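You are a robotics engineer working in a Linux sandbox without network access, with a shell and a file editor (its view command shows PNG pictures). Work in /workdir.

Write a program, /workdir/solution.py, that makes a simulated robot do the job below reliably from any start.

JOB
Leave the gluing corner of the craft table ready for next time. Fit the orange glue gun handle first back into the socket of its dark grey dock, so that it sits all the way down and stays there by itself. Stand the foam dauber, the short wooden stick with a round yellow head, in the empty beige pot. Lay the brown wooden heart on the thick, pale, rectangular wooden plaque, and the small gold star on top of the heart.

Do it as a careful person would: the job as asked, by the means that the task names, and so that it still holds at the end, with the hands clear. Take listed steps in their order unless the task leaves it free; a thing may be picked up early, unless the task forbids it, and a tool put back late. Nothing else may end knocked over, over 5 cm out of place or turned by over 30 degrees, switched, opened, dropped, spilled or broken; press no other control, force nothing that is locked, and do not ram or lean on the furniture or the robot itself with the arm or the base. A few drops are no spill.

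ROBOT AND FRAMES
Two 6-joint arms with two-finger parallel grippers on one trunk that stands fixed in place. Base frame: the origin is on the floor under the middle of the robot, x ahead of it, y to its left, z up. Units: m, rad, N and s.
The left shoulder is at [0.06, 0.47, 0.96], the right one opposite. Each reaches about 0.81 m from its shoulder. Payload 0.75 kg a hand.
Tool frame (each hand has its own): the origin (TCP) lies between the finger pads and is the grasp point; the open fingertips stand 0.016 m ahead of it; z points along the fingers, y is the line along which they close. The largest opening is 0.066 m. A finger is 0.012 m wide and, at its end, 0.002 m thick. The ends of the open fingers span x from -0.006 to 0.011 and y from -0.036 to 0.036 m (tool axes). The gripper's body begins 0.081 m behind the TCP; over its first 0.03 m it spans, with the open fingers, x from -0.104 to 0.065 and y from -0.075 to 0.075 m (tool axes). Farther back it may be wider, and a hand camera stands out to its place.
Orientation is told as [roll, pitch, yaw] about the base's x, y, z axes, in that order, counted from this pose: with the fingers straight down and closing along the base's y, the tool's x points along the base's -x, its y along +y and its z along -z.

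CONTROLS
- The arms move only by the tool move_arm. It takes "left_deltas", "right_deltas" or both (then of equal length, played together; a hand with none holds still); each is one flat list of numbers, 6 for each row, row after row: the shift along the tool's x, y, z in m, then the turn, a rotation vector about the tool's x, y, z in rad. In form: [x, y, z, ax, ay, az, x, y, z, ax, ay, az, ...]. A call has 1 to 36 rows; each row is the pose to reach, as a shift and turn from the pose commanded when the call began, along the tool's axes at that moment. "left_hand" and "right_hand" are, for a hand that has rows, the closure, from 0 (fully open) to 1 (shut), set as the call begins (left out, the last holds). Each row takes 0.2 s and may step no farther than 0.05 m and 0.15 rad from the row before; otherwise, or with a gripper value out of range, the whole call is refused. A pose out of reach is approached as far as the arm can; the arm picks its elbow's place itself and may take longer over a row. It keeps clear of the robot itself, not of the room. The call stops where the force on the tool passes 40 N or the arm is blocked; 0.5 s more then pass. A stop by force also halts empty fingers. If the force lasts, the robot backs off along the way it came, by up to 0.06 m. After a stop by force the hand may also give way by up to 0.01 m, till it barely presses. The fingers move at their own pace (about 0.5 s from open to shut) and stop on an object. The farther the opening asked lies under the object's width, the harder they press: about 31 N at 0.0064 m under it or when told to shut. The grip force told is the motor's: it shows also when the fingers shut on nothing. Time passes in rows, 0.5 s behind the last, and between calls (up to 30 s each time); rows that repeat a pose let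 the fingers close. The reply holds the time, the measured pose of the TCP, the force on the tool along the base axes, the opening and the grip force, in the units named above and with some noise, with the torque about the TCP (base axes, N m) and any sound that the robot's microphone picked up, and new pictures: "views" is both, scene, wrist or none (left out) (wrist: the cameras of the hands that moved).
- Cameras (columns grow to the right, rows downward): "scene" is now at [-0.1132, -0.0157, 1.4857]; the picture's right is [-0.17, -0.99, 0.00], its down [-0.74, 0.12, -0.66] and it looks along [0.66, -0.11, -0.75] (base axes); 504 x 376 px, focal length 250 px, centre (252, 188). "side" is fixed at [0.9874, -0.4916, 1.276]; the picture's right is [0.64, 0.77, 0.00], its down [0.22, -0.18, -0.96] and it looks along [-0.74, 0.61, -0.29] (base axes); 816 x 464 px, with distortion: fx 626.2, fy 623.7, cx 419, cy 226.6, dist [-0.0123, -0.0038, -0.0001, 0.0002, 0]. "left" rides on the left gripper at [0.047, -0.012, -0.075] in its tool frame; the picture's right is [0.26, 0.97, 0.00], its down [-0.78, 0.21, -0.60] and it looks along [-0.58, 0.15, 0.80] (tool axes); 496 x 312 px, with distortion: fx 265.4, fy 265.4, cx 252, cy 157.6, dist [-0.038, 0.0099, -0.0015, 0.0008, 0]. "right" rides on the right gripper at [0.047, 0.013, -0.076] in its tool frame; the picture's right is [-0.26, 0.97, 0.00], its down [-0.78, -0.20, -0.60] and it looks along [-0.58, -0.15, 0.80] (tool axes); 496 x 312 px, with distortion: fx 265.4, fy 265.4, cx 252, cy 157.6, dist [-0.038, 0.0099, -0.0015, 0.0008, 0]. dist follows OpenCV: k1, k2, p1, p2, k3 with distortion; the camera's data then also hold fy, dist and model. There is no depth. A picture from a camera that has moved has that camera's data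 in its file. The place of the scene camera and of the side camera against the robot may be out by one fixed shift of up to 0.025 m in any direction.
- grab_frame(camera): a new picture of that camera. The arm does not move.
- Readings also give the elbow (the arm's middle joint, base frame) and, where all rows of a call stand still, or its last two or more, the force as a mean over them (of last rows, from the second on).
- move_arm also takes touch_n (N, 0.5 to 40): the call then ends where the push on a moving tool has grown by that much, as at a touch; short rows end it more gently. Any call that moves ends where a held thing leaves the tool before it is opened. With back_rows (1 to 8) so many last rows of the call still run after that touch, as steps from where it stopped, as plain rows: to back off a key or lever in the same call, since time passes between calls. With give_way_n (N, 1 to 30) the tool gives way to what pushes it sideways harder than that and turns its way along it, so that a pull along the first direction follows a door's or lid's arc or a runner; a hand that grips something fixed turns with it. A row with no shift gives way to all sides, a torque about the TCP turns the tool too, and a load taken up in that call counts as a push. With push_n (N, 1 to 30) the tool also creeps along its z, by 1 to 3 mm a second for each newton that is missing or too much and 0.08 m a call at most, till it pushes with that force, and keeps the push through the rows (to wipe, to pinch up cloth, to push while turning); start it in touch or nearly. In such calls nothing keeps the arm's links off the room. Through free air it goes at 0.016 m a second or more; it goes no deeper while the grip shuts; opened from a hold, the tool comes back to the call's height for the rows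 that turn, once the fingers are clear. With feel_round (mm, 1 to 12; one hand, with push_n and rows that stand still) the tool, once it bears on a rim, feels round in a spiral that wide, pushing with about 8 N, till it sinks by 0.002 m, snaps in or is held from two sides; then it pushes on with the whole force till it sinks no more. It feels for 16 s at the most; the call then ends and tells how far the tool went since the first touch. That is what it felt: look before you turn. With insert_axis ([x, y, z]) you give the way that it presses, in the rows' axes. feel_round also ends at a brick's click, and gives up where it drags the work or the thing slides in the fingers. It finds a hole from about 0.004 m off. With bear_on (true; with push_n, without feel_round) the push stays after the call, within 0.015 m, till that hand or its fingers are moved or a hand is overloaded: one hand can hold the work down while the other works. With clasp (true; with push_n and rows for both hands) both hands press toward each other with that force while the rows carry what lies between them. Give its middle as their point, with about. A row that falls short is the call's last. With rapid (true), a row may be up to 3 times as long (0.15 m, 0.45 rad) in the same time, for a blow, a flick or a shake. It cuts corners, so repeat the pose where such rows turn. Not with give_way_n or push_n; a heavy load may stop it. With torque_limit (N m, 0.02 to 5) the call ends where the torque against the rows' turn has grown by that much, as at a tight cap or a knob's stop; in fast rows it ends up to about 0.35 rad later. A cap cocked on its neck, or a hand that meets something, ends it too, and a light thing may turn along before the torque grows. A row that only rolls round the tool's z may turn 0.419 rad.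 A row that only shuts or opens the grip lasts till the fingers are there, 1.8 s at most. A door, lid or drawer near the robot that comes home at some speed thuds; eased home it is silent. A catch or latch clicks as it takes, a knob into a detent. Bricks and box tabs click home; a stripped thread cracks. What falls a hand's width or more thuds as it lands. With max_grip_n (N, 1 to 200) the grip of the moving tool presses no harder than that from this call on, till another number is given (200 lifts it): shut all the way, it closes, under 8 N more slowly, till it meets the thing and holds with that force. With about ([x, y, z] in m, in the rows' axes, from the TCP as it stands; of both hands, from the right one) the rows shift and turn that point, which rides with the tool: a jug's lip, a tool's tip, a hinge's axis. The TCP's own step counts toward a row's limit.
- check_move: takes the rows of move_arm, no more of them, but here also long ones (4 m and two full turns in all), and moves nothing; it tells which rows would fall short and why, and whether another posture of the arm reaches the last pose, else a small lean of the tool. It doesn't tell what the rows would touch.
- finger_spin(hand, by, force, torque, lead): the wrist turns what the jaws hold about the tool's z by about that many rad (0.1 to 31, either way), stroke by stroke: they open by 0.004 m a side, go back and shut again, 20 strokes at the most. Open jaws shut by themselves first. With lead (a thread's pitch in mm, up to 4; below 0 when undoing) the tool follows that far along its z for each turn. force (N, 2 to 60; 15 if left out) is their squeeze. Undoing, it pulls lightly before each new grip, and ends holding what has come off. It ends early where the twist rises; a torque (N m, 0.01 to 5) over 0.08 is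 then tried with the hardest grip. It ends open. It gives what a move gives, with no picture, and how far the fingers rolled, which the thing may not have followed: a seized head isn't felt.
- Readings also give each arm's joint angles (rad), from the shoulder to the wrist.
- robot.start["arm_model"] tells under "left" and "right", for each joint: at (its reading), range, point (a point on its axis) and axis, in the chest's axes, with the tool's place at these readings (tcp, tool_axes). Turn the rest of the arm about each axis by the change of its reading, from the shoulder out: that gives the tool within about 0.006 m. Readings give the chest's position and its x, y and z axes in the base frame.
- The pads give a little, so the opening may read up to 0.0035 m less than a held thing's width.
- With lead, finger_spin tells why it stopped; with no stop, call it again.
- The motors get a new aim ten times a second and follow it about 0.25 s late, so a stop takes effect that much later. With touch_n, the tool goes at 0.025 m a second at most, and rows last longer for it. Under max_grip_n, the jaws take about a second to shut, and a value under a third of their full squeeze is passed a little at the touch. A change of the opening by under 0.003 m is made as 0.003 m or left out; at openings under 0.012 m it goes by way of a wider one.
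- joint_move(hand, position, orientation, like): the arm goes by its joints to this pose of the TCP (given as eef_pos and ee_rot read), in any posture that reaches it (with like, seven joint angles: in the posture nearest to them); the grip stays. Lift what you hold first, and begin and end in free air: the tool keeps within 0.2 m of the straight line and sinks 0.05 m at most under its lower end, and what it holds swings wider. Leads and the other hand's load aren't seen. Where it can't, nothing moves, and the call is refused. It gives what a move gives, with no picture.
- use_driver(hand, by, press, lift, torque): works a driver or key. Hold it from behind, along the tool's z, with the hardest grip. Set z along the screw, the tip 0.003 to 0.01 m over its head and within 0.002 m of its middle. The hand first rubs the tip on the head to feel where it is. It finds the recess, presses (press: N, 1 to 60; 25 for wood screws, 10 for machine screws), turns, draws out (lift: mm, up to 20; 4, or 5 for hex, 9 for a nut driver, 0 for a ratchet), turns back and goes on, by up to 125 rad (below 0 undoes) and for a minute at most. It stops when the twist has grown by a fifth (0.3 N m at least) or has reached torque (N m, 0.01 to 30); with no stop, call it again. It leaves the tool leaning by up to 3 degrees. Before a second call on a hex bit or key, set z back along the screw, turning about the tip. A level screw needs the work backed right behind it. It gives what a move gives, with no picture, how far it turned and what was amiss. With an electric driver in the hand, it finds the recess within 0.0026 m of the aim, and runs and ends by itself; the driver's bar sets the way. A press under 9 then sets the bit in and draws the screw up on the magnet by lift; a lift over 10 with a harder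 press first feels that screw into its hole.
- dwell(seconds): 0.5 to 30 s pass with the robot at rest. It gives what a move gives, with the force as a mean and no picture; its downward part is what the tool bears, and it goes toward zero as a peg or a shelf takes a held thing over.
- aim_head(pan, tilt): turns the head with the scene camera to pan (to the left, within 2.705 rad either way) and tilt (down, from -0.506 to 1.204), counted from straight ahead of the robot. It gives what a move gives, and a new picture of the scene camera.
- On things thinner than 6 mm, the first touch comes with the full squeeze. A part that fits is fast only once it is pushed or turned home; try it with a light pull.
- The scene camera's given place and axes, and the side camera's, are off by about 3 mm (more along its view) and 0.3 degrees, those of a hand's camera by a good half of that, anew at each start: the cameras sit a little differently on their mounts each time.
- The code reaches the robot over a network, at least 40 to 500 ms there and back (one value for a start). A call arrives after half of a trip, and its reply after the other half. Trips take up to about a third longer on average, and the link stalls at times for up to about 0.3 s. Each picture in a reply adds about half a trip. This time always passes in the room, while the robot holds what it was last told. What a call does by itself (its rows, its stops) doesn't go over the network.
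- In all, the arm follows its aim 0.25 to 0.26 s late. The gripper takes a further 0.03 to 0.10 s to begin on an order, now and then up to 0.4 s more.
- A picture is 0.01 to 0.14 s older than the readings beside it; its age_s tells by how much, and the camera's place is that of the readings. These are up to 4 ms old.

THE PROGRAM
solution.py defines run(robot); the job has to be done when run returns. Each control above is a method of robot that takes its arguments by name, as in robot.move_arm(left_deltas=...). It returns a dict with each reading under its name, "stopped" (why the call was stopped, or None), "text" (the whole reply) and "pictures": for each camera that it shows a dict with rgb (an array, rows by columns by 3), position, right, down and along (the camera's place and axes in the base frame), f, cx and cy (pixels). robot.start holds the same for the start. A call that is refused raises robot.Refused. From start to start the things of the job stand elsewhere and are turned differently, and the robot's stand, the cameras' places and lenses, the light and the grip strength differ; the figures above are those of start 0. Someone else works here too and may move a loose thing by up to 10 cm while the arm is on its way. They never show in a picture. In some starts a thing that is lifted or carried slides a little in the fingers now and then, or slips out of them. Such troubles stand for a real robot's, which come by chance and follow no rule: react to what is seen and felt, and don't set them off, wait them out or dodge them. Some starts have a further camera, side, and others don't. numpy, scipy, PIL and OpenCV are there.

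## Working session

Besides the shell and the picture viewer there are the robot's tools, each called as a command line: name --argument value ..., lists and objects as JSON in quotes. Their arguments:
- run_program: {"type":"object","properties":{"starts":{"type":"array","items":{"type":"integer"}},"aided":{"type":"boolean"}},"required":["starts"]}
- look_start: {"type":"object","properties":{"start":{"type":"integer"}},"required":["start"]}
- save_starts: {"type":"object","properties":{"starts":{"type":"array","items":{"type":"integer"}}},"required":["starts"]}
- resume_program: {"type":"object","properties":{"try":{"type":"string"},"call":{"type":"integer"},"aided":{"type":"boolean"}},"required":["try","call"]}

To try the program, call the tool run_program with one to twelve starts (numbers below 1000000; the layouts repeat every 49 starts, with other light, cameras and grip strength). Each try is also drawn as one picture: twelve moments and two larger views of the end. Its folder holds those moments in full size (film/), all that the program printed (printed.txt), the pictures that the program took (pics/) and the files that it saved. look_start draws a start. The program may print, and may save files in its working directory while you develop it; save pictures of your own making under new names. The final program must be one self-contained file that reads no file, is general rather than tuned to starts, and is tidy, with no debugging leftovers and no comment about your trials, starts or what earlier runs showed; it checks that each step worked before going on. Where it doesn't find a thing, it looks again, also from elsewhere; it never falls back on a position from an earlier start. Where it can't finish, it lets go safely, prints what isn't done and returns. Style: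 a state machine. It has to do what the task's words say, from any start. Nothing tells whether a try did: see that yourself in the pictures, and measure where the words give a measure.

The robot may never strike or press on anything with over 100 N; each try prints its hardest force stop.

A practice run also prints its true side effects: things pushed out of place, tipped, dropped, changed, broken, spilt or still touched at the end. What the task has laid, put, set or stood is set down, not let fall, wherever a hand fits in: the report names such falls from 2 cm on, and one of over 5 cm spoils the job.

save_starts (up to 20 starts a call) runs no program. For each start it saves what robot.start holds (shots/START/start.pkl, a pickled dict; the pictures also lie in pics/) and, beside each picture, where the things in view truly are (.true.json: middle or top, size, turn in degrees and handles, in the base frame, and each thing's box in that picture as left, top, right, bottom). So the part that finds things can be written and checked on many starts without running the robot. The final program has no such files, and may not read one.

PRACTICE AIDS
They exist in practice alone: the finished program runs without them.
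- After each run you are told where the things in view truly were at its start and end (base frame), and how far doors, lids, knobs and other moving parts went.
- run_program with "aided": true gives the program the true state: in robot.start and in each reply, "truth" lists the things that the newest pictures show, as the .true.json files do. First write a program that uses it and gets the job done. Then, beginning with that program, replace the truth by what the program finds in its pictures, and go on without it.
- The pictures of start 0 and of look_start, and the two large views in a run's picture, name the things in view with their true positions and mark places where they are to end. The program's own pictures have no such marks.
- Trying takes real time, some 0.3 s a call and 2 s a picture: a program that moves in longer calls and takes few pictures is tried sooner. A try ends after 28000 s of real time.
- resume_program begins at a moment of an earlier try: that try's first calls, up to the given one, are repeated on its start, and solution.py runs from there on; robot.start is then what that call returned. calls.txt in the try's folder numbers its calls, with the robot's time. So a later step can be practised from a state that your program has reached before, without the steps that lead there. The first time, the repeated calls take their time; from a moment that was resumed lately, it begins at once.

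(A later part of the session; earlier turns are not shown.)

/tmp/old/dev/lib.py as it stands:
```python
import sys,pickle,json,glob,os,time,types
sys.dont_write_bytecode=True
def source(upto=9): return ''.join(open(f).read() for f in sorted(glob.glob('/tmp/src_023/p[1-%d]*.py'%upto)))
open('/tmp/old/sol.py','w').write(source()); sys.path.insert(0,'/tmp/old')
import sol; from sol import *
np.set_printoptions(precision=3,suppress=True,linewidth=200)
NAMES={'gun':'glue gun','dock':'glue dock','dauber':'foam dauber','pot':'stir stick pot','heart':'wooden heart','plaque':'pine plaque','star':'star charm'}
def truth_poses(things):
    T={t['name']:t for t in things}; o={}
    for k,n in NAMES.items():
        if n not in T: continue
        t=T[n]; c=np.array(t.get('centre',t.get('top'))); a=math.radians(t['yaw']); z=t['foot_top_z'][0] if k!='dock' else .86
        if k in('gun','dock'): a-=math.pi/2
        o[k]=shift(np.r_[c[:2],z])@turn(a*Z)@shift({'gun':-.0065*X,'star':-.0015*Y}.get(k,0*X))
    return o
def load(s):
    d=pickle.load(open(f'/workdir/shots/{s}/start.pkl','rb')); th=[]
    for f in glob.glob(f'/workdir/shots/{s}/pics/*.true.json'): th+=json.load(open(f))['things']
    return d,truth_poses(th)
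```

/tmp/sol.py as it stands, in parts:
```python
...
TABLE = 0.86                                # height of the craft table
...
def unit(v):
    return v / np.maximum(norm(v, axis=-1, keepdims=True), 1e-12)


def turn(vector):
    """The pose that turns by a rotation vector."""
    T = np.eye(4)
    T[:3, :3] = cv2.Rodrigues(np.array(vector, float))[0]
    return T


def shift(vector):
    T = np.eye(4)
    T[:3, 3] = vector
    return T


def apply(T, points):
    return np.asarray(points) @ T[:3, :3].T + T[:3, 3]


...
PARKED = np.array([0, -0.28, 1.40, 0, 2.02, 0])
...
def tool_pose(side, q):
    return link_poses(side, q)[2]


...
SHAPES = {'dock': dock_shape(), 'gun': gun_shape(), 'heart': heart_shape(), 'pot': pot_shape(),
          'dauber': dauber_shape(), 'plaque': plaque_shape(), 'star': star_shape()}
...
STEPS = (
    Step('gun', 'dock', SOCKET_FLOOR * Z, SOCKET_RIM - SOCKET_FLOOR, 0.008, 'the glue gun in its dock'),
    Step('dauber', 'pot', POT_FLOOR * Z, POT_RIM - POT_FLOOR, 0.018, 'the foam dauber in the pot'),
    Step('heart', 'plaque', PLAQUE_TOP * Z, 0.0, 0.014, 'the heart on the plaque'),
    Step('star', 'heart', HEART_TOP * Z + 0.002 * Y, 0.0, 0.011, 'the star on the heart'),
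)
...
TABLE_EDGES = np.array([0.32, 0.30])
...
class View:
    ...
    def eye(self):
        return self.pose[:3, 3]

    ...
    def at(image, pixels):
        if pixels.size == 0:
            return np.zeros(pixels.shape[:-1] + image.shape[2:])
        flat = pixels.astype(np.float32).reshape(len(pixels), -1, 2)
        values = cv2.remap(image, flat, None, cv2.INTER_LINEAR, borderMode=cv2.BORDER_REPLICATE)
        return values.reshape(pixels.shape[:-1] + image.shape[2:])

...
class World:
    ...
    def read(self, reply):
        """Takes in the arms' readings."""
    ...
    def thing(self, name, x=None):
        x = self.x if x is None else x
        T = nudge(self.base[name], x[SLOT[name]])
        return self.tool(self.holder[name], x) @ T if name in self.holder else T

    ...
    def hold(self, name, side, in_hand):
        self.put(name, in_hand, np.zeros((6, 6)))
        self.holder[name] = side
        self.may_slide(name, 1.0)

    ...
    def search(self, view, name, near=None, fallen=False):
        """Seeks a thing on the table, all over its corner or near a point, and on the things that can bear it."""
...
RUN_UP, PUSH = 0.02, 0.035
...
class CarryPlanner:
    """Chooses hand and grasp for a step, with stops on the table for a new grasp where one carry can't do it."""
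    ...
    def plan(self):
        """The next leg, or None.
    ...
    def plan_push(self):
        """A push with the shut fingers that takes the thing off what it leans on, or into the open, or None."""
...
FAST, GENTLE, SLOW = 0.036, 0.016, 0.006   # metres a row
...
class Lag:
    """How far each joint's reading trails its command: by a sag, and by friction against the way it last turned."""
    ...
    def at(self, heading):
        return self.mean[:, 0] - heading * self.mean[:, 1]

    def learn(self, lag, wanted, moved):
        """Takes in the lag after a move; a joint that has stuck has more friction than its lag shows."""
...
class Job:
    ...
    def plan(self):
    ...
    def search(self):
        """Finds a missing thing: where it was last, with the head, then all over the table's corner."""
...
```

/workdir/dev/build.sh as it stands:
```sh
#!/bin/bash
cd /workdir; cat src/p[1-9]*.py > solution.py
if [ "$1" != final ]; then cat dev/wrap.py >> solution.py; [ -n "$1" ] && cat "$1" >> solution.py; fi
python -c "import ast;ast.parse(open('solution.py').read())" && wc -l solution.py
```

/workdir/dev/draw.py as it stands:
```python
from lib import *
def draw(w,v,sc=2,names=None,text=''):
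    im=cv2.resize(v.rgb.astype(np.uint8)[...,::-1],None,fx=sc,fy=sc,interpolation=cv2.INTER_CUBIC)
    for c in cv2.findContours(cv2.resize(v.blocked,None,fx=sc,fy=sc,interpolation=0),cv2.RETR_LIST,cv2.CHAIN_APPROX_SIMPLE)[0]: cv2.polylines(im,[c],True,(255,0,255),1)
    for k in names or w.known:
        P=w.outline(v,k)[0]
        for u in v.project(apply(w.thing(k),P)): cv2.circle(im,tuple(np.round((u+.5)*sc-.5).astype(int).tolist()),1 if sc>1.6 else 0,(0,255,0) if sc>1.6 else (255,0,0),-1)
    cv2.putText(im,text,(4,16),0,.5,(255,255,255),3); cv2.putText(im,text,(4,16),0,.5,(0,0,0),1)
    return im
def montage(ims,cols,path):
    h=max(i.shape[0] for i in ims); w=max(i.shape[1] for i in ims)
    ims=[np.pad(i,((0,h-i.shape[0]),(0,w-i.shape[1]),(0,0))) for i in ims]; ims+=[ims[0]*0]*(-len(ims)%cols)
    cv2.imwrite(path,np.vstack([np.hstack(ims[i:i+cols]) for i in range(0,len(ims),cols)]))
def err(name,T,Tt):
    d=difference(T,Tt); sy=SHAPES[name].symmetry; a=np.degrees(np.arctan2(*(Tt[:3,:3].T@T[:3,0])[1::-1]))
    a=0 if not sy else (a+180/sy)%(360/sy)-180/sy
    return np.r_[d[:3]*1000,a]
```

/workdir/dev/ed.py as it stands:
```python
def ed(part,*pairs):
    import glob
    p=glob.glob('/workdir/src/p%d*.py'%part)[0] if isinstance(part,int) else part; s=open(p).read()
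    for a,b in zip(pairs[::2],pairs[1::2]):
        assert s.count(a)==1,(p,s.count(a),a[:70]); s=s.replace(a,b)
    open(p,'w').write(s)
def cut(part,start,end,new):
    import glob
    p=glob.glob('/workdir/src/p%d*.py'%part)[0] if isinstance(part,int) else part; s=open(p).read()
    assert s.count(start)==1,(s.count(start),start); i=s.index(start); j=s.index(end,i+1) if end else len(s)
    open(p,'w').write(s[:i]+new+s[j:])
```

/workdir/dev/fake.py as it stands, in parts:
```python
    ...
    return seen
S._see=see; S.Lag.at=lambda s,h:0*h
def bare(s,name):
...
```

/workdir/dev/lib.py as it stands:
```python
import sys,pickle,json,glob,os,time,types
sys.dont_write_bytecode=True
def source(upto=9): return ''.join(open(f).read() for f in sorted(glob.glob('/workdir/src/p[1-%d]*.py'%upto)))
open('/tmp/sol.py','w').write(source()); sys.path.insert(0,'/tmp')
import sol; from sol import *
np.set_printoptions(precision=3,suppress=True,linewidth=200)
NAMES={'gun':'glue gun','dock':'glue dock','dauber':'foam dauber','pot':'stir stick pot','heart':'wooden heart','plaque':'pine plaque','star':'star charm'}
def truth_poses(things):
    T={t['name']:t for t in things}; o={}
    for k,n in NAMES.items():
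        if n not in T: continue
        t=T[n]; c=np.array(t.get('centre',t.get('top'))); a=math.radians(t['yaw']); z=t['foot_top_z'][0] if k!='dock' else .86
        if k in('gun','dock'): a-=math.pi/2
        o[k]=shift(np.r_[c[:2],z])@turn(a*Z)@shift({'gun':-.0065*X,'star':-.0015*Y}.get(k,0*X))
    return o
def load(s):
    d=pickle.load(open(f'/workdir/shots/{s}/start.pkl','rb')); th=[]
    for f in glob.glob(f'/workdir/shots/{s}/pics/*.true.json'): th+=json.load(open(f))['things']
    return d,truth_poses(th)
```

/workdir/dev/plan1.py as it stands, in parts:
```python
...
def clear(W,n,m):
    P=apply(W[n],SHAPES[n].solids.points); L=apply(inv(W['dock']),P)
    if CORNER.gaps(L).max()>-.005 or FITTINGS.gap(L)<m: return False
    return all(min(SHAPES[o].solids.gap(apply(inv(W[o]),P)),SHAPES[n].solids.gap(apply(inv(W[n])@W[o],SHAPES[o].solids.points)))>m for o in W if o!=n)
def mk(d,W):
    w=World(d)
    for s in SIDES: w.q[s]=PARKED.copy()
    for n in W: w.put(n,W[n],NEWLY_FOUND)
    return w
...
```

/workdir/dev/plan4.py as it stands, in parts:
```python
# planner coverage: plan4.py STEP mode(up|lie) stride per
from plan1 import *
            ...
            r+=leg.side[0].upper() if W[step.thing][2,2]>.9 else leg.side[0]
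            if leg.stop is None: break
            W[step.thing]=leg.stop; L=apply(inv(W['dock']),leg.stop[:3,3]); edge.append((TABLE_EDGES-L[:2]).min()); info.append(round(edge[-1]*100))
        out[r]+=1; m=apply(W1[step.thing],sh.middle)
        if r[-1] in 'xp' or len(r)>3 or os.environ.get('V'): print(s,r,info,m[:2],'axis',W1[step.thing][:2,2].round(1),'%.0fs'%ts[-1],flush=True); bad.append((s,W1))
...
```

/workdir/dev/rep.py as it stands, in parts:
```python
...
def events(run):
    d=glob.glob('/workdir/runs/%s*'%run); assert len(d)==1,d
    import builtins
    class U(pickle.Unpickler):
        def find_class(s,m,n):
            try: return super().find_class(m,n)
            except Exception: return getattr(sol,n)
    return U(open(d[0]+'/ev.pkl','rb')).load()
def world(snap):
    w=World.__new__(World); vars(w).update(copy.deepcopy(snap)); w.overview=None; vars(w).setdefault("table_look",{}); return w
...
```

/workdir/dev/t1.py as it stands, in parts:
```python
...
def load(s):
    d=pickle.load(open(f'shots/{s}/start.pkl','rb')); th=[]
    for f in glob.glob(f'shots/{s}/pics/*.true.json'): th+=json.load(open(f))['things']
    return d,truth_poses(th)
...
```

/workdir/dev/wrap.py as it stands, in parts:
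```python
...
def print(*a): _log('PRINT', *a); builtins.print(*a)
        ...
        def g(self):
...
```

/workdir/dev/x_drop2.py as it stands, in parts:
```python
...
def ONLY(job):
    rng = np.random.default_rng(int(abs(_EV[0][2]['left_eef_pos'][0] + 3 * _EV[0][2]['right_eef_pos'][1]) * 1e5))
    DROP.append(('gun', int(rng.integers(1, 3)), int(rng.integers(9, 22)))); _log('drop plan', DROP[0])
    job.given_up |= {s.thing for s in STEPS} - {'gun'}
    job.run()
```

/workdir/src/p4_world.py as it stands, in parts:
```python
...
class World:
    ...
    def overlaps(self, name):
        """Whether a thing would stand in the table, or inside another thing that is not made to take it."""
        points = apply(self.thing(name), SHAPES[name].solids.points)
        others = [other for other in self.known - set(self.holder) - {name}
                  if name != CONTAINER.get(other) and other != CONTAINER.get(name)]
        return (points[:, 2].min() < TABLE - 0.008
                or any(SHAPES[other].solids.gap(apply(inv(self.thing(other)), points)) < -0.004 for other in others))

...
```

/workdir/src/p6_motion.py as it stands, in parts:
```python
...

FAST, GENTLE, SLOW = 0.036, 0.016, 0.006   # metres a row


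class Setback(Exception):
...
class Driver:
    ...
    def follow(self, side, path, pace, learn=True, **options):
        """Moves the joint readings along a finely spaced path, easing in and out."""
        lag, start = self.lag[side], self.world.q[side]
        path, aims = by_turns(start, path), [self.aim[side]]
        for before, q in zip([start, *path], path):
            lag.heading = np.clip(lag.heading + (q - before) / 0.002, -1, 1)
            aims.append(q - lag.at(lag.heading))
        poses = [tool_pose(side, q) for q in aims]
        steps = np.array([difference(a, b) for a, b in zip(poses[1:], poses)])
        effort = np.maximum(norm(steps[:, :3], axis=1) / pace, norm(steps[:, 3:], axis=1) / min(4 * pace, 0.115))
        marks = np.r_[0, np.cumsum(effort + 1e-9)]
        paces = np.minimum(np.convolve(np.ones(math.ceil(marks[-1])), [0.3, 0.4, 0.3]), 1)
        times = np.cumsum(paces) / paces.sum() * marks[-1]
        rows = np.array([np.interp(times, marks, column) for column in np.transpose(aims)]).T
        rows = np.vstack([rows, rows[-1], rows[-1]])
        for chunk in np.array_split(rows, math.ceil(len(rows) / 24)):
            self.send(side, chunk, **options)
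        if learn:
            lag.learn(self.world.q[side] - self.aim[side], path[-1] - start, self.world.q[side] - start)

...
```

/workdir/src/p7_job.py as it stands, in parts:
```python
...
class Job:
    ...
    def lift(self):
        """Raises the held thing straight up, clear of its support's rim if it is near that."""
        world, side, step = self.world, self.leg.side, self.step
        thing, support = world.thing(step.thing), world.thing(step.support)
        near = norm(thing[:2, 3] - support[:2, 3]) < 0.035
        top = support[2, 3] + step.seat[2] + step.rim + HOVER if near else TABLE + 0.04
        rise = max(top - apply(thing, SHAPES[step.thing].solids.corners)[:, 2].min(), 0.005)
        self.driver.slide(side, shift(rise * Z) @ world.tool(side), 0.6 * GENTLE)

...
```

```bash
cd /workdir/dev; export PYTHONPATH=.:$PYTHONPATH; cat > sag.py <<'EOF'
from rep import *
rows=[]
for d in sorted(glob.glob('/workdir/runs/02[4-7]*/ev.pkl')):
    run=d.split('/')[-2]; ev=events(run); hold={}; st=None; calls={e[1]:e[4] for e in ev if e[0]=='call'}
    for e in ev:
        if e[0]=='state': w=pickle.loads(e[3])[0]; hold=w['holder']; st=e[2]
        if e[0]=='follow' and st in('CARRY','REACH','LOWER','SEARCH'):
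            _,n,side,q0,path,q,aim,h=e
            T=tool_pose(side,q); loaded=hold.get('gun')==side
            if calls[n]['stopped'] or (abs(h)<.99).any() or norm(q-PARKED)<.3 or (loaded and (T[2,3]<1.005 and st=='LOWER' or calls[n][side+'_grip_width']<.028)): continue
            dz=np.array([(tool_pose(side,q+1e-4*np.eye(6)[j])[2,3]-T[2,3])/1e-4 for j in range(6)])
            rows.append((run,side,loaded,h,dz,q-aim))
L=np.array([r[2] for r in rows]); print(len(rows),L.sum())
H,D,Y=(np.array([r[k] for r in rows]) for k in (3,4,5))
for j in range(1,5):
    for name,A in (('const',np.c_[np.ones(len(L)),H[:,j],D[:,j],L]),('lever',np.c_[np.ones(len(L)),H[:,j],D[:,j],L*D[:,j]])):
        c=np.linalg.lstsq(A,Y[:,j],rcond=None)[0]; r=Y[:,j]-A@c
        print(j,name,(c*1000).round(1),'res loaded %.1f free %.1f'%(r[L].std()*1000,r[~L].std()*1000),'lever',D[L,j].mean().round(2),D[L,j].std().round(2))
EOF
python sag.py
```

```text
Traceback (most recent call last):
  File "/workdir/dev/sag.py", line 10, in <module>
    if calls[n]['stopped'] or (abs(h)<.99).any() or norm(q-PARKED)<.3 or (loaded and (T[2,3]<1.005 and st=='LOWER' or calls[n][side+'_grip_width']<.028)): continue
       ~~~~~^^^
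KeyError: 273
```

```bash
cd /workdir/dev; export PYTHONPATH=.:$PYTHONPATH; sed -i "s/if calls\[n\]\['stopped'\] or/if n not in calls or calls[n]['stopped'] or/" sag.py; python sag.py
```

```text
1480 152
1 const [ -3.7 -19.1 -31.9   6.5] res loaded 7.3 free 7.8 lever -0.62 0.06
1 lever [ -3.6 -19.1 -31.7 -10.2] res loaded 7.4 free 7.8 lever -0.62 0.06
2 const [ -3.4  -5.8 -10.3   1.2] res loaded 6.1 free 6.5 lever -0.4 0.05
2 lever [ -3.3  -5.8 -10.2  -2.8] res loaded 6.1 free 6.5 lever -0.4 0.05
3 const [ -4.   -2.1 -19.8  -4.1] res loaded 9.8 free 10.0 lever 0.05 0.09
3 lever [ -4.3  -2.5  -9.7 -67.9] res loaded 8.7 free 10.0 lever 0.05 0.09
4 const [  1.6  -3.3 -21.7   0.5] res loaded 4.9 free 5.0 lever -0.06 0.07
4 lever [  1.7  -3.3 -18.9 -14. ] res loaded 4.8 free 5.0 lever -0.06 0.07
```

```bash
cd /workdir/dev; export PYTHONPATH=.:$PYTHONPATH; cat >> sag.py <<'EOF'
keys=sorted({r[:2] for r in rows}); K=np.array([[r[:2]==k for k in keys] for r in rows],float)
print('per run')
for j in range(1,5):
    for name,A in (('const',np.c_[L,D[:,j],K,K*H[:,j:j+1]]),('lever',np.c_[L*D[:,j],D[:,j],K,K*H[:,j:j+1]]),('lever+fric',np.c_[L*D[:,j],L*H[:,j],D[:,j],K,K*H[:,j:j+1]])):
        c=np.linalg.lstsq(A,Y[:,j],rcond=None)[0]; r=Y[:,j]-A@c
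        print(j,name,(c[:3]*1000).round(1),'res loaded %.1f free %.1f'%(r[L].std()*1000,r[~L].std()*1000))
import re
up=[];dn=[]
for d in sorted(glob.glob('/workdir/runs/02[4-7]*/log.txt')):
    ls=open(d).read().split('\n')
    for i,l in enumerate(ls):
        for key,out in (('GRIP',up),('RELEASE',dn)):
            if l.startswith(key) and l.endswith('gun'):
                m=re.search(r'err \[(.*?)\]',ls[i+2])
                if m: out.append(float(m.group(1).split()[2]))
print('lift',np.percentile(up,[5,25,50,75,95]),'release',np.percentile(dn,[5,25,50,75,95]))
EOF
python sag.py | sed -n '/per run/,$p'
```

```text
per run
1 const [  7.9 -31.4   0.5] res loaded 4.9 free 4.3
1 lever [-12.8 -30.9   0.8] res loaded 4.9 free 4.3
1 lever+fric [-16.   -4.6 -30.5] res loaded 4.0 free 4.3
2 const [ 1.5 -2.4  1.6] res loaded 4.9 free 5.3
2 lever [-3.5 -2.2  1.7] res loaded 4.9 free 5.3
2 lever+fric [-3.4  0.2 -2.1] res loaded 4.9 free 5.3
3 const [ -5.1 -16.9  -9.5] res loaded 7.0 free 5.7
3 lever [-68.3  -6.5  -9.6] res loaded 6.1 free 5.7
3 lever+fric [-64.9  -0.7  -7.2] res loaded 6.1 free 5.7
4 const [  0.4 -21.5   1.2] res loaded 4.4 free 4.4
4 lever [-15.5 -18.3   1.1] res loaded 4.3 free 4.4
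4 lever+fric [-15.9   0.1 -18.3] res loaded 4.3 free 4.4
lift [-17.145 -13.7   -11.9    -7.5    -3.44 ] release [ 3.7   6.55  8.3   9.95 12.35]
```

```bash
cd /workdir/dev; export PYTHONPATH=.:$PYTHONPATH; cat > /tmp/e4.py <<'EOF'
from ed import *
ed(6,'''FAST, GENTLE, SLOW = 0.036, 0.016, 0.006   # metres a row
''','''FAST, GENTLE, SLOW = 0.036, 0.016, 0.006                  # metres a row
GUN_SAG = np.array([0, 0.011, 0.0015, 0, 0.001, 0])       # of the joints under the gun's weight
''',
'''        lag, start = self.lag[side], self.world.q[side]
''','''        lag, start, sag = self.lag[side], self.world.q[side], GUN_SAG * (self.world.holder.get('gun') == side)
''',
'''aims.append(q - lag.at(lag.heading))''','''aims.append(q - sag - lag.at(lag.heading))''',
'''lag.learn(self.world.q[side] - self.aim[side], path''','''lag.learn(self.world.q[side] - self.aim[side] - sag, path''')
ed(7,"if near else TABLE + 0.04","if near else TABLE + 0.035")
ed(4,'''        """Whether a thing would stand in the table, or inside another thing that is not made to take it."""
        points = apply(self.thing(name), SHAPES[name].solids.points)
''','''        """Whether a thing would be in the table or off its edge, or in another thing that is not made to take it."""
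        points = apply(self.thing(name), SHAPES[name].solids.points)
        if 'dock' in self.known and (apply(inv(self.thing('dock')), points.mean(0))[:2] > TABLE_EDGES).any():
            return True
''')
ed('plan4.py',"            if leg.stop is None: break\n","            if leg.stop is None: break\n            if leg.stop[2,2]<.9: r+='_'\n")
ed('fake.py',"S.Lag.at=lambda s,h:0*h","S.Lag.at=lambda s,h:0*h; S.GUN_SAG*=0")
EOF
python /tmp/e4.py; timeout 500 python plan4.py 1 lie 1 2 | tail -15
```

```text
8 p [] [0.38  0.072] axis [0.5 0.9] 9s
8 p [] [0.394 0.109] axis [0.9 0.3] 10s
10 p [] [0.391 0.028] axis [ 0.9 -0.4] 10s
11 l_rL [10, 12] [0.334 0.128] axis [0.1 1. ] 3s
12 x [] [0.584 0.014] axis [ 1. -0.] 8s
13 x [] [ 0.574 -0.011] axis [0.9 0.5] 8s
14 p [] [0.456 0.172] axis [0.9 0.4] 11s
15 p [] [0.365 0.205] axis [ 1.  -0.2] 10s
15 p [] [0.432 0.209] axis [ 1.  -0.1] 11s
17 p [] [0.349 0.211] axis [-0.2 -1. ] 11s
17 p [] [0.37  0.237] axis [-0.7 -0.7] 11s
18 x [] [0.41  0.218] axis [0.9 0.4] 10s
19 p [] [0.444 0.1  ] axis [0.3 1. ] 10s
19 l_rL [12, 12] [0.343 0.124] axis [0.1 1. ] 3s
20 p [] [0.391 0.1  ] axis [-0.8 -0.6] 11s
```

```bash
cd /workdir/dev; export PYTHONPATH=.:$PYTHONPATH; grep -n "GUN_SAG" ../src/*.py; grep -n "off its edge" ../src/*.py; grep -l "slipped" ../runs/0[12]*/log.txt | while read f; do grep -H -o -E "the (gun|dauber|heart|star) has slipped" $f | head -1; done | grep -v "gun has" ; grep -H -E "STOPPED" ../runs/02[1-7]*/log.txt | cut -c1-160 | head -30; ./build.sh; python fake.py 2 3
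```

```text
../src/p6_motion.py:4:GUN_SAG = np.array([0, 0.011, 0.0015, 0, 0.001, 0])       # of the joints under the gun's weight
../src/p6_motion.py:85:        lag, start, sag = self.lag[side], self.world.q[side], GUN_SAG * (self.world.holder.get('gun') == side)
../src/p4_world.py:390:        """Whether a thing would be in the table or off its edge, or in another thing that is not made to take it."""
../runs/017_start18/log.txt:the dauber has slipped
../runs/019_start19/log.txt:the heart has slipped
../runs/019_start20/log.txt:the star has slipped
../runs/019_start21/log.txt:the heart has slipped
../runs/019_start22/log.txt:the star has slipped
../runs/021_start11/log.txt:  STOPPED stopped in row 11 (right hand): the held thing left the tool; the commanded pose is now the measured one
../runs/021_start9/log.txt:  STOPPED stopped in row 6 (right hand): the held thing left the tool; the commanded pose is now the measured one
../runs/022_start28/log.txt:  STOPPED stopped in row 11 (left hand): the held thing left the tool; the commanded pose is now the measured one
../runs/023_start31/log.txt:  STOPPED stopped in row 4 (right hand): the held thing left the tool; the commanded pose is now the measured one
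../runs/023_start31/log.txt:  STOPPED stopped in row 6 (right hand): the held thing left the tool; the commanded pose is now the measured one
../runs/023_start33/log.txt:  STOPPED stopped in row 9 (left hand): the held thing left the tool; the commanded pose is now the measured one
../runs/023_start33/log.txt:  STOPPED stopped in row 8 (left hand): the held thing left the tool; the commanded pose is now the measured one
../runs/023_start39/log.txt:  STOPPED stopped in row 6 (right hand): the held thing left the tool; the commanded pose is now the measured one
../runs/024_start39/log.txt:  STOPPED stopped in row 5 (right hand): the held thing left the tool; the commanded pose is now the measured one
../runs/025_start60/log.txt:  STOPPED stopped in row 11 (right hand): the held thing left the tool; the commanded pose is now the measured one
../runs/025_start63/log.txt:  STOPPED stopped in row 10 (left hand): the held thing left the tool; the commanded pose is now the measured one
../runs/025_start65/log.txt:  STOPPED stopped in row 7 (right hand): the held thing left the tool; the commanded pose is now the measured one
../runs/025_start68/log.txt:  STOPPED stopped in row 11 (right hand): the held thing left the tool; the commanded pose is now the measured one
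../runs/025_start69/log.txt:  STOPPED stopped in row 5 (left hand): the held thing left the tool; the commanded pose is now the measured one
../runs/026_start69/log.txt:  STOPPED stopped in row 10 (left hand): the held thing left the tool; the commanded pose is now the measured one
../runs/026_start71/log.txt:  STOPPED stopped in row 7 (left hand): the held thing left the tool; the commanded pose is now the measured one
../runs/026_start71/log.txt:  STOPPED stopped in row 11 (right hand): the held thing left the tool; the commanded pose is now the measured one
../runs/026_start74/log.txt:  STOPPED stopped in row 5 (right hand): the held thing left the tool; the commanded pose is now the measured one
../runs/026_start77/log.txt:  STOPPED stopped in row 11 (right hand): the held thing left the tool; the commanded pose is now the measured one
2499 solution.py
The gluing corner is ready.
2 calls 165 pics 63 robot 291s cpu 15s
The gluing corner is ready.
3 calls 139 pics 52 robot 245s cpu 10s
```

```bash
cd /workdir; for f in $(grep -l "left the tool" runs/0*/log.txt); do awk -v f=${f:5:11} '/^[A-Z_]+ \(/{st=$1; th=$3} /STOPPED.*left the tool/{printf "%s %s %s row %s; ", f, st, th, $5}' $f; done; echo; ls runs | wc -l; for r in 016 017 018 019 020 021 022 023 024 025; do echo -n "$r: $(ls -d runs/${r}_* | wc -l) "; done
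```

```text
010_start0/ LOWER heart row 7; 013_start4/ LOWER heart row 5; 013_start4/ CARRY star row 13; 016_start11 CARRY gun row 8; 016_start9/ GRIP gun row 10; 017_start14 GRIP gun row 11; 017_start18 GRIP dauber row 12; 020_start9/ GRIP gun row 11; 020_start9/ CARRY heart row 8; 021_start11 GRIP heart row 11; 021_start9/ GRIP heart row 6; 022_start28 GRIP gun row 11; 023_start31 CARRY star row 4; 023_start31 CARRY star row 6; 023_start33 GRIP gun row 9; 023_start33 CARRY star row 8; 023_start39 GRIP heart row 6; 024_start39 CARRY gun row 5; 025_start60 GRIP gun row 11; 025_start63 GRIP gun row 10; 025_start65 CARRY heart row 7; 025_start68 GRIP gun row 11; 025_start69 CARRY gun row 5; 026_start69 GRIP gun row 10; 026_start71 CARRY gun row 7; 026_start71 GRIP gun row 11; 026_start74 CARRY gun row 5; 026_start77 GRIP gun row 11; 
108
016: 5 017: 4 018: 1 019: 4 020: 6 021: 4 022: 6 023: 9 024: 10 025: 12 
```

```bash
cd /workdir/dev; export PYTHONPATH=.:$PYTHONPATH; cat > plan7.py <<'EOF'
# planner on made-up falls of the dauber, with pushes played through
from plan1 import *
step=STEPS[1]; out=Counter(); rng=np.random.default_rng(1); cases=[]; bad=[]; sh=SHAPES['dauber']
if len(sys.argv)>2: cases=pickle.load(open(sys.argv[2],'rb'))
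else:
  for s in range(40):
    d,W0=load(s)
    if len(W0)<7: continue
    W0['gun']=W0['dock']@shift(STEPS[0].seat); W=dict(W0)
    for _ in range(300):
        u=rng.uniform(0,1)**2; p=W0['dauber'][:3,3]*(1-u)+W0['pot'][:3,3]*u+rng.normal(0,.025,3); p[2]=TABLE
        W['dauber']=shift(p)@turn(rng.uniform(0,7)*Z)@sh.rests[1]
        if clear(W,'dauber',.003): cases.append((s,d,W)); break
for name,d,W in cases[:int(sys.argv[1])]:
    W=dict(W); W1=dict(W); r=''; t=time.time()
    for i in range(6):
        P=CarryPlanner(mk(d,W),step); leg=P.plan()
        if leg is None:
            push=P.plan_push()
            if push is None: r+='x'; break
            r+='p'; W['dauber']=shift(PUSH*unit(push.stroke))@W['dauber']; continue
        r+=leg.side[0].upper() if W['dauber'][2,2]>.9 else leg.side[0]
        if leg.stop is None: break
        W['dauber']=leg.stop; r+='~' if leg.dragged else '_' if leg.stop[2,2]<.9 else ' '
    out[r]+=1; g=W1['dauber']
    print(name,r,(g[:2,3]*1000).round(),'z',g[:2,2].round(2),'pot',(W['pot'][:2,3]*1000).round(),'%.0fs'%(time.time()-t),flush=True)
    if 'x' in r or 'p' in r: bad.append((name,d,W1))
print(dict(out)); pickle.dump(bad,open('/tmp/bad_dauber.pkl','wb'))
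EOF
nohup timeout 2400 python plan7.py 40 > /tmp/dauber.txt 2>&1 &
sleep 4; cd /workdir; sed -i 's/int(rng.integers(9, 22))/int(rng.integers(7, 18))/' dev/x_drop2.py; dev/build.sh dev/x_drop2.py
```

```text
2524 solution.py
```

run_program --starts '[81,82,83,84,85,86,87,88]' --aided true

```text
start 81: the program ran to its end; ended at 1159 s after 209 calls; force stops 0; side effects: glue gun on the floor; picture: runs/028_start81/film.png
truly, at the start (base frame, m): glue gun middle [0.57, -0.054, 0.928], turned 180.0 degrees; glue dock top [0.62, 0.1, 0.876], turned -90.0 degrees; foam dauber middle [0.324, 0.15, 0.91], turned -87.0 degrees; stir stick pot middle [0.418, 0.137, 0.9], turned 22.0 degrees; wooden heart middle [0.413, -0.02, 0.865], turned -166.0 degrees; pine plaque middle [0.377, -0.158, 0.867], turned -165.0 degrees; star charm middle [0.498, -0.063, 0.862], turned 166.0 degrees; gold foil seal middle [0.36, 0.27, 0.874], turned 180.0 degrees; gold foil seal middle [0.42, 0.27, 0.874], turned 180.0 degrees; foil seal rack middle [0.42, 0.27, 0.867], turned 180.0 degrees; gold foil seal middle [0.48, 0.27, 0.874], turned 180.0 degrees; glue gun trigger middle [0.57, -0.028, 0.938], turned to -0.0 degrees (shut 0.0, open 15.0); glue gun dock power switch middle [0.56, 0.141, 0.879], slid to 0.0 (shut 0.0, open 0.012); glue gun dock middle [0.58, 0.1, 0.881], turned -90.0 degrees; seal embosser lever middle [0.39, 0.515, 0.993], turned to -0.0 degrees (shut 0.0, open 55.0)
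truly, at the end (base frame, m): glue gun middle [0.253, -0.215, 0.018], turned 75.0 degrees; glue dock top [0.62, 0.1, 0.876], turned -90.0 degrees; foam dauber middle [0.324, 0.15, 0.91], turned -87.0 degrees; stir stick pot middle [0.418, 0.137, 0.9], turned 22.0 degrees; wooden heart middle [0.412, -0.021, 0.865], turned -166.0 degrees; pine plaque middle [0.377, -0.158, 0.867], turned -165.0 degrees; star charm middle [0.498, -0.063, 0.862], turned 166.0 degrees; seal embosser lever middle [0.39, 0.515, 0.993], turned to -0.0 degrees (shut 0.0, open 55.0); seal embosser middle [0.39, 0.47, 0.888], turned 0.0 degrees; gold foil seal middle [0.36, 0.27, 0.874], turned 180.0 degrees; gold foil seal middle [0.42, 0.27, 0.874], turned 180.0 degrees; foil seal rack middle [0.42, 0.27, 0.867], turned 180.0 degrees; gold foil seal middle [0.48, 0.27, 0.874], turned 180.0 degrees
truly, parts that move: glue gun trigger turns from 0 (shut) to 15 (open) degrees: -0 at the start, -0 to -0 on the way, -0 at the end; glue gun dock power switch slides from 0 (shut) to 12 (open) mm: 0 at the start, 0 to 0 on the way, 0 at the end; seal embosser lever turns from 0 (shut) to 55 (open) degrees: -0 at the start, -0 to -0 on the way, -0 at the end; roller embosser crank turns from 0 (shut) to 360 (open) degrees: 0 at the start, 0 to 0 on the way, 0 at the end; roller embosser roller turns from 0 (shut) to 360 (open) degrees: -0 at the start, -0 to -0 on the way, -0 at the end
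CARRY: the gun has slipped out
Not done: the glue gun in its dock; the foam dauber in the pot; the heart on the plaque; the star on the heart.
calls 209 real 2127s

start 82: the program ran to its end; ended at 319 s after 104 calls; force stops 0; side effects: none; picture: runs/028_start82/film.png
truly, at the start (base frame, m): glue gun middle [0.57, -0.004, 0.928], turned 180.0 degrees; glue dock top [0.62, 0.15, 0.876], turned -90.0 degrees; foam dauber middle [0.331, 0.121, 0.91], turned 93.0 degrees; stir stick pot middle [0.364, 0.216, 0.9], turned 35.0 degrees; wooden heart middle [0.38, 0.055, 0.865], turned 180.0 degrees; pine plaque middle [0.351, -0.049, 0.867], turned 171.0 degrees; star charm middle [0.482, 0.004, 0.862], turned -100.0 degrees; gold foil seal middle [0.36, 0.32, 0.874], turned 180.0 degrees; gold foil seal middle [0.42, 0.32, 0.874], turned 180.0 degrees; foil seal rack middle [0.42, 0.32, 0.867], turned 180.0 degrees; gold foil seal middle [0.48, 0.32, 0.874], turned 180.0 degrees; glue gun dock power switch middle [0.56, 0.191, 0.879], slid to 0.0 (shut 0.0, open 0.012); glue gun trigger middle [0.57, 0.022, 0.938], turned to -0.0 degrees (shut 0.0, open 15.0); glue gun dock middle [0.58, 0.15, 0.881], turned -90.0 degrees; seal embosser lever middle [0.39, 0.565, 0.993], turned to -0.0 degrees (shut 0.0, open 55.0); greeting card middle [0.637, 0.285, 0.874], turned 180.0 degrees
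truly, at the end (base frame, m): glue gun middle [0.613, 0.147, 0.944], turned -91.0 degrees; glue dock top [0.62, 0.15, 0.876], turned -90.0 degrees; foam dauber middle [0.331, 0.121, 0.91], turned 93.0 degrees; stir stick pot middle [0.364, 0.216, 0.9], turned 35.0 degrees; wooden heart middle [0.38, 0.055, 0.865], turned 180.0 degrees; pine plaque middle [0.351, -0.049, 0.867], turned 171.0 degrees; star charm middle [0.482, 0.004, 0.862], turned -100.0 degrees; seal embosser lever middle [0.39, 0.565, 0.993], turned to -0.0 degrees (shut 0.0, open 55.0); seal embosser middle [0.39, 0.52, 0.888], turned 0.0 degrees; gold foil seal middle [0.36, 0.32, 0.874], turned 180.0 degrees; gold foil seal middle [0.42, 0.32, 0.874], turned 180.0 degrees; foil seal rack middle [0.42, 0.32, 0.867], turned 180.0 degrees; gold foil seal middle [0.48, 0.32, 0.874], turned 180.0 degrees
truly, parts that move: glue gun dock power switch slides from 0 (shut) to 12 (open) mm: 0 at the start, 0 to 0 on the way, 0 at the end; glue gun trigger turns from 0 (shut) to 15 (open) degrees: -0 at the start, -0 to -0 on the way, -0 at the end; seal embosser lever turns from 0 (shut) to 55 (open) degrees: -0 at the start, -0 to -0 on the way, -0 at the end; roller embosser crank turns from 0 (shut) to 360 (open) degrees: 0 at the start, 0 to 0 on the way, 0 at the end
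CARRY: the gun has slipped out
Not done: the foam dauber in the pot; the heart on the plaque; the star on the heart.
calls 104 real 494s

start 83: the program ran to its end; ended at 335 s after 120 calls; force stops 0; side effects: none; picture: runs/028_start83/film.png
truly, at the start (base frame, m): glue gun middle [0.57, -0.053, 0.928], turned -180.0 degrees; glue dock top [0.62, 0.1, 0.876], turned -90.0 degrees; foam dauber middle [0.401, 0.101, 0.91], turned -159.0 degrees; stir stick pot middle [0.347, 0.189, 0.9], turned -42.0 degrees; wooden heart middle [0.362, -0.013, 0.865], turned 161.0 degrees; pine plaque middle [0.398, -0.148, 0.867], turned -127.0 degrees; star charm middle [0.517, -0.093, 0.862], turned 140.0 degrees; gold foil seal middle [0.36, 0.27, 0.874], turned -180.0 degrees; gold foil seal middle [0.42, 0.27, 0.874], turned -180.0 degrees; foil seal rack middle [0.42, 0.27, 0.867], turned -180.0 degrees; gold foil seal middle [0.48, 0.27, 0.874], turned -180.0 degrees; glue gun trigger middle [0.57, -0.027, 0.938], turned to -0.0 degrees (shut 0.0, open 15.0); glue gun dock power switch middle [0.56, 0.141, 0.879], slid to 0.0 (shut 0.0, open 0.012); glue gun dock middle [0.58, 0.1, 0.881], turned -90.0 degrees; seal embosser lever middle [0.39, 0.515, 0.993], turned to -0.0 degrees (shut 0.0, open 55.0)
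truly, at the end (base frame, m): glue gun middle [0.615, 0.1, 0.944], turned -90.0 degrees; glue dock top [0.62, 0.1, 0.876], turned -90.0 degrees; foam dauber middle [0.401, 0.101, 0.91], turned -159.0 degrees; stir stick pot middle [0.347, 0.189, 0.9], turned -42.0 degrees; wooden heart middle [0.362, -0.013, 0.865], turned 161.0 degrees; pine plaque middle [0.398, -0.148, 0.867], turned -127.0 degrees; star charm middle [0.517, -0.093, 0.862], turned 140.0 degrees; seal embosser lever middle [0.39, 0.515, 0.993], turned to -0.0 degrees (shut 0.0, open 55.0); seal embosser middle [0.39, 0.47, 0.888], turned 0.0 degrees; gold foil seal middle [0.36, 0.27, 0.874], turned -180.0 degrees; gold foil seal middle [0.42, 0.27, 0.874], turned -180.0 degrees; foil seal rack middle [0.42, 0.27, 0.867], turned -180.0 degrees; gold foil seal middle [0.48, 0.27, 0.874], turned -180.0 degrees
truly, parts that move: glue gun trigger turns from 0 (shut) to 15 (open) degrees: -0 at the start, -0 to -0 on the way, -0 at the end; glue gun dock power switch slides from 0 (shut) to 12 (open) mm: 0 at the start, 0 to 0 on the way, 0 at the end; seal embosser lever turns from 0 (shut) to 55 (open) degrees: -0 at the start, -0 to -0 on the way, -0 at the end; roller embosser crank turns from 0 (shut) to 360 (open) degrees: 0 at the start, 0 to 0 on the way, 0 at the end
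CARRY: the gun has slipped out
Not done: the foam dauber in the pot; the heart on the plaque; the star on the heart.
calls 120 real 569s

start 84: the program ran to its end; ended at 269 s after 102 calls; force stops 0; side effects: none; picture: runs/028_start84/film.png
truly, at the start (base frame, m): glue gun middle [0.62, -0.104, 0.928], turned 180.0 degrees; glue dock top [0.67, 0.05, 0.876], turned -90.0 degrees; foam dauber middle [0.481, -0.052, 0.91], turned 42.0 degrees; stir stick pot middle [0.385, 0.125, 0.9], turned 10.0 degrees; wooden heart middle [0.387, -0.053, 0.865], turned 112.0 degrees; pine plaque middle [0.408, -0.187, 0.867], turned -101.0 degrees; star charm middle [0.52, -0.14, 0.862], turned -125.0 degrees; gold foil seal middle [0.41, 0.22, 0.874], turned 180.0 degrees; gold foil seal middle [0.47, 0.22, 0.874], turned 180.0 degrees; foil seal rack middle [0.47, 0.22, 0.867], turned 180.0 degrees; glue gun trigger middle [0.62, -0.078, 0.938], turned to -0.0 degrees (shut 0.0, open 15.0); gold foil seal middle [0.53, 0.22, 0.874], turned 180.0 degrees; glue gun dock power switch middle [0.61, 0.091, 0.879], slid to 0.0 (shut 0.0, open 0.012); glue gun dock middle [0.63, 0.05, 0.881], turned -90.0 degrees
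truly, at the end (base frame, m): glue gun middle [0.664, 0.051, 0.944], turned -90.0 degrees; glue dock top [0.67, 0.05, 0.876], turned -90.0 degrees; foam dauber middle [0.481, -0.052, 0.91], turned 42.0 degrees; stir stick pot middle [0.385, 0.125, 0.9], turned 10.0 degrees; wooden heart middle [0.387, -0.053, 0.865], turned 112.0 degrees; pine plaque middle [0.408, -0.187, 0.867], turned -101.0 degrees; star charm middle [0.52, -0.14, 0.862], turned -125.0 degrees; seal embosser lever middle [0.44, 0.465, 0.993], turned to -0.0 degrees (shut 0.0, open 55.0); seal embosser middle [0.44, 0.42, 0.888], turned 0.0 degrees; gold foil seal middle [0.41, 0.22, 0.874], turned 180.0 degrees; gold foil seal middle [0.47, 0.22, 0.874], turned 180.0 degrees
truly, parts that move: glue gun trigger turns from 0 (shut) to 15 (open) degrees: -0 at the start, -0 to -0 on the way, -0 at the end; glue gun dock power switch slides from 0 (shut) to 12 (open) mm: 0 at the start, 0 to 0 on the way, 0 at the end; seal embosser lever turns from 0 (shut) to 55 (open) degrees: -0 at the start, -0 to -0 on the way, -0 at the end; roller embosser crank turns from 0 (shut) to 360 (open) degrees: 0 at the start, 0 to 0 on the way, 0 at the end; roller embosser roller turns from 0 (shut) to 360 (open) degrees: -0 at the start, -0 to -0 on the way, -0 at the end
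GRIP: the left arm was stopped: stopped in row 9 (left hand): the held thing left the tool; the commanded pose is now the measured one
Not done: the foam dauber in the pot; the heart on the plaque; the star on the heart.
calls 102 real 421s

start 85: the program ran to its end; ended at 470 s after 159 calls; force stops 0; side effects: none; picture: runs/028_start85/film.png
truly, at the start (base frame, m): glue gun middle [0.507, -0.229, 0.928], turned 135.0 degrees; glue dock top [0.651, -0.156, 0.876], turned -135.0 degrees; foam dauber middle [0.5, 0.114, 0.91], turned -17.0 degrees; stir stick pot middle [0.547, 0.039, 0.9], turned 81.0 degrees; wooden heart middle [0.398, -0.006, 0.865], turned 166.0 degrees; pine plaque middle [0.296, -0.159, 0.867], turned 171.0 degrees; star charm middle [0.366, -0.26, 0.862], turned -159.0 degrees; glue gun trigger middle [0.525, -0.21, 0.938], turned to -0.0 degrees (shut 0.0, open 15.0); gold foil seal middle [0.587, 0.148, 0.874], turned 135.0 degrees; glue gun dock middle [0.622, -0.127, 0.881], turned -135.0 degrees; gold foil seal middle [0.629, 0.106, 0.874], turned 135.0 degrees; glue gun dock power switch middle [0.637, -0.084, 0.879], slid to 0.0 (shut 0.0, open 0.012); foil seal rack middle [0.629, 0.106, 0.867], turned 135.0 degrees
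truly, at the end (base frame, m): glue gun middle [0.647, -0.15, 0.944], turned -135.0 degrees; glue dock top [0.651, -0.156, 0.876], turned -135.0 degrees; foam dauber middle [0.5, 0.114, 0.91], turned -17.0 degrees; stir stick pot middle [0.547, 0.039, 0.9], turned 81.0 degrees; wooden heart middle [0.398, -0.006, 0.865], turned 166.0 degrees; pine plaque middle [0.296, -0.159, 0.867], turned 171.0 degrees; star charm middle [0.366, -0.26, 0.862], turned -159.0 degrees
truly, parts that move: glue gun trigger turns from 0 (shut) to 15 (open) degrees: -0 at the start, -0 to -0 on the way, -0 at the end; glue gun dock power switch slides from 0 (shut) to 12 (open) mm: 0 at the start, 0 to 0 on the way, 0 at the end; seal embosser lever turns from 0 (shut) to 55 (open) degrees: -0 at the start, -0 to -0 on the way, -0 at the end
GRIP: the gun has slipped out
CARRY: the gun has slipped out
CARRY: the right arm was stopped: stopped in row 5 (right hand): the held thing left the tool; the commanded pose is now the measured one
Not done: the foam dauber in the pot; the heart on the plaque; the star on the heart.
calls 159 real 831s

start 86: the program crashed; ended at 1514 s after 307 calls; force stops 0; side effects: glue gun is still touched; picture: runs/028_start86/film.png
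truly, at the start (base frame, m): glue gun middle [0.57, -0.054, 0.928], turned 180.0 degrees; glue dock top [0.62, 0.1, 0.876], turned -90.0 degrees; foam dauber middle [0.403, 0.087, 0.91], turned -41.0 degrees; stir stick pot middle [0.385, 0.181, 0.9], turned -149.0 degrees; wooden heart middle [0.481, -0.101, 0.865], turned 93.0 degrees; pine plaque middle [0.343, -0.1, 0.867], turned -66.0 degrees; star charm middle [0.478, -0.182, 0.862], turned 158.0 degrees; gold foil seal middle [0.36, 0.27, 0.874], turned 180.0 degrees; gold foil seal middle [0.42, 0.27, 0.874], turned 180.0 degrees; foil seal rack middle [0.42, 0.27, 0.867], turned 180.0 degrees; glue gun trigger middle [0.57, -0.028, 0.938], turned to -0.0 degrees (shut 0.0, open 15.0); gold foil seal middle [0.48, 0.27, 0.874], turned 180.0 degrees; glue gun dock power switch middle [0.56, 0.141, 0.879], slid to 0.0 (shut 0.0, open 0.012); glue gun dock middle [0.58, 0.1, 0.881], turned -90.0 degrees; seal embosser lever middle [0.39, 0.515, 0.993], turned to -0.0 degrees (shut 0.0, open 55.0)
truly, at the end (base frame, m): glue gun middle [0.21, 0.086, 0.823], turned -49.0 degrees; glue dock top [0.62, 0.1, 0.876], turned -90.0 degrees; foam dauber middle [0.393, 0.122, 0.91], turned -34.0 degrees; stir stick pot middle [0.385, 0.181, 0.9], turned -149.0 degrees; wooden heart middle [0.481, -0.101, 0.865], turned 93.0 degrees; pine plaque middle [0.343, -0.1, 0.867], turned -66.0 degrees; star charm middle [0.478, -0.182, 0.862], turned 158.0 degrees; gold foil seal middle [0.36, 0.27, 0.874], turned 180.0 degrees; gold foil seal middle [0.42, 0.27, 0.874], turned 180.0 degrees; glue gun trigger middle [0.231, 0.104, 0.823], turned to -0.0 degrees (shut 0.0, open 15.0); foil seal rack middle [0.42,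 0.27, 0.867], turned 180.0 degrees; glue gun dock power switch middle [0.56, 0.141, 0.879], slid to 0.0 (shut 0.0, open 0.012); gold foil seal middle [0.48, 0.27, 0.874], turned 180.0 degrees; glue gun dock middle [0.58, 0.1, 0.881], turned -90.0 degrees; greeting card middle [0.637, 0.235, 0.874], turned 180.0 degrees; seal embosser lever middle [0.39, 0.515, 0.993], turned to -0.0 degrees (shut 0.0, open 55.0)
truly, parts that move: glue gun trigger turns from 0 (shut) to 15 (open) degrees: -0 at the start, -0 to -0 on the way, -0 at the end; glue gun dock power switch slides from 0 (shut) to 12 (open) mm: 0 at the start, 0 to 0 on the way, 0 at the end; seal embosser lever turns from 0 (shut) to 55 (open) degrees: -0 at the start, -0 to -0 on the way, -0 at the end; roller embosser crank turns from 0 (shut) to 360 (open) degrees: 0 at the start, 0 to 0 on the way, 0 at the end; roller embosser roller turns from 0 (shut) to 360 (open) degrees: -0 at the start, -0 to -0 on the way, -0 at the end
CARRY: the gun has slipped out
calls 308 real 3014s
too many calls

start 87: the program ran to its end; ended at 337 s after 140 calls; force stops 0; side effects: none; picture: runs/028_start87/film.png
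truly, at the start (base frame, m): glue gun middle [0.62, -0.053, 0.928], turned -180.0 degrees; glue dock top [0.67, 0.1, 0.876], turned -90.0 degrees; foam dauber middle [0.369, 0.159, 0.91], turned 127.0 degrees; stir stick pot middle [0.462, 0.18, 0.9], turned 131.0 degrees; wooden heart middle [0.45, 0.008, 0.865], turned -76.0 degrees; pine plaque middle [0.468, -0.133, 0.867], turned -25.0 degrees; star charm middle [0.556, -0.16, 0.862], turned 161.0 degrees; gold foil seal middle [0.41, 0.27, 0.874], turned -180.0 degrees; gold foil seal middle [0.47, 0.27, 0.874], turned -180.0 degrees; foil seal rack middle [0.47, 0.27, 0.867], turned -180.0 degrees; gold foil seal middle [0.53, 0.27, 0.874], turned -180.0 degrees; seal embosser lever middle [0.44, 0.515, 0.993], turned to -0.0 degrees (shut 0.0, open 55.0); glue gun dock power switch middle [0.61, 0.141, 0.879], slid to 0.0 (shut 0.0, open 0.012); glue gun trigger middle [0.62, -0.027, 0.938], turned to -0.0 degrees (shut 0.0, open 15.0); seal embosser middle [0.44, 0.47, 0.888], turned 0.0 degrees; glue gun dock middle [0.63, 0.1, 0.881], turned -90.0 degrees
truly, at the end (base frame, m): glue gun middle [0.665, 0.101, 0.944], turned -90.0 degrees; glue dock top [0.67, 0.1, 0.876], turned -90.0 degrees; foam dauber middle [0.369, 0.159, 0.91], turned 127.0 degrees; stir stick pot middle [0.462, 0.18, 0.9], turned 131.0 degrees; wooden heart middle [0.431, 0.03, 0.865], turned -72.0 degrees; pine plaque middle [0.468, -0.133, 0.867], turned -25.0 degrees; star charm middle [0.556, -0.16, 0.862], turned 161.0 degrees; seal embosser lever middle [0.44, 0.515, 0.993], turned to -0.0 degrees (shut 0.0, open 55.0); seal embosser middle [0.44, 0.47, 0.888], turned 0.0 degrees; gold foil seal middle [0.41, 0.27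, 0.874], turned -180.0 degrees; gold foil seal middle [0.47, 0.27, 0.874], turned -180.0 degrees; foil seal rack middle [0.47, 0.27, 0.867], turned -180.0 degrees; gold foil seal middle [0.53, 0.27, 0.874], turned -180.0 degrees
truly, parts that move: seal embosser lever turns from 0 (shut) to 55 (open) degrees: -0 at the start, -0 to -0 on the way, -0 at the end; glue gun dock power switch slides from 0 (shut) to 12 (open) mm: 0 at the start, 0 to 0 on the way, 0 at the end; glue gun trigger turns from 0 (shut) to 15 (open) degrees: -0 at the start, -0 to -0 on the way, -0 at the end
GRIP: the gun has slipped out
Not done: the foam dauber in the pot; the heart on the plaque; the star on the heart.
calls 140 real 527s

start 88: the program ran to its end; ended at 124 s after 31 calls; force stops 0; side effects: none; picture: runs/028_start88/film.png
truly, at the start (base frame, m): glue gun middle [0.57, -0.054, 0.928], turned 180.0 degrees; glue dock top [0.62, 0.1, 0.876], turned -90.0 degrees; foam dauber middle [0.408, 0.179, 0.91], turned 64.0 degrees; stir stick pot middle [0.338, 0.157, 0.9], turned -92.0 degrees; wooden heart middle [0.391, 0.049, 0.865], turned -158.0 degrees; pine plaque middle [0.376, -0.078, 0.867], turned -171.0 degrees; star charm middle [0.474, -0.077, 0.862], turned -90.0 degrees; gold foil seal middle [0.36, 0.27, 0.874], turned 180.0 degrees; gold foil seal middle [0.42, 0.27, 0.874], turned 180.0 degrees; foil seal rack middle [0.42, 0.27, 0.867], turned 180.0 degrees; gold foil seal middle [0.48, 0.27, 0.874], turned 180.0 degrees; glue gun dock power switch middle [0.56, 0.141, 0.879], slid to 0.0 (shut 0.0, open 0.012); glue gun trigger middle [0.57, -0.028, 0.938], turned to -0.0 degrees (shut 0.0, open 15.0); glue gun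 dock middle [0.58, 0.1, 0.881], turned -90.0 degrees; seal embosser lever middle [0.39, 0.515, 0.993], turned to -0.0 degrees (shut 0.0, open 55.0)
truly, at the end (base frame, m): glue gun middle [0.667, 0.023, 0.88], turned -112.0 degrees; glue dock top [0.62, 0.101, 0.876], turned -90.0 degrees; foam dauber middle [0.408, 0.179, 0.91], turned 64.0 degrees; stir stick pot middle [0.338, 0.157, 0.9], turned -92.0 degrees; wooden heart middle [0.391, 0.049, 0.865], turned -158.0 degrees; pine plaque middle [0.376, -0.078, 0.867], turned -171.0 degrees; star charm middle [0.474, -0.077, 0.862], turned -90.0 degrees; seal embosser lever middle [0.39, 0.515, 0.993], turned to -0.0 degrees (shut 0.0, open 55.0); seal embosser middle [0.39, 0.47, 0.888], turned 0.0 degrees; gold foil seal middle [0.36, 0.27, 0.874], turned 180.0 degrees; gold foil seal middle [0.42, 0.27, 0.874], turned 180.0 degrees; foil seal rack middle [0.42, 0.27, 0.867], turned 180.0 degrees; gold foil seal middle [0.48, 0.27, 0.874], turned 180.0 degrees
truly, parts that move: glue gun dock power switch slides from 0 (shut) to 12 (open) mm: 0 at the start, 0 to 0 on the way, 0 at the end; glue gun trigger turns from 0 (shut) to 15 (open) degrees: -0 at the start, -0 to -0 on the way, -0 at the end; seal embosser lever turns from 0 (shut) to 55 (open) degrees: -0 at the start, -0 to -0 on the way, -0 at the end
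GRIP: the gun has slipped out
Not done: the glue gun in its dock; the foam dauber in the pot; the heart on the plaque; the star on the heart.
calls 31 real 264s
```

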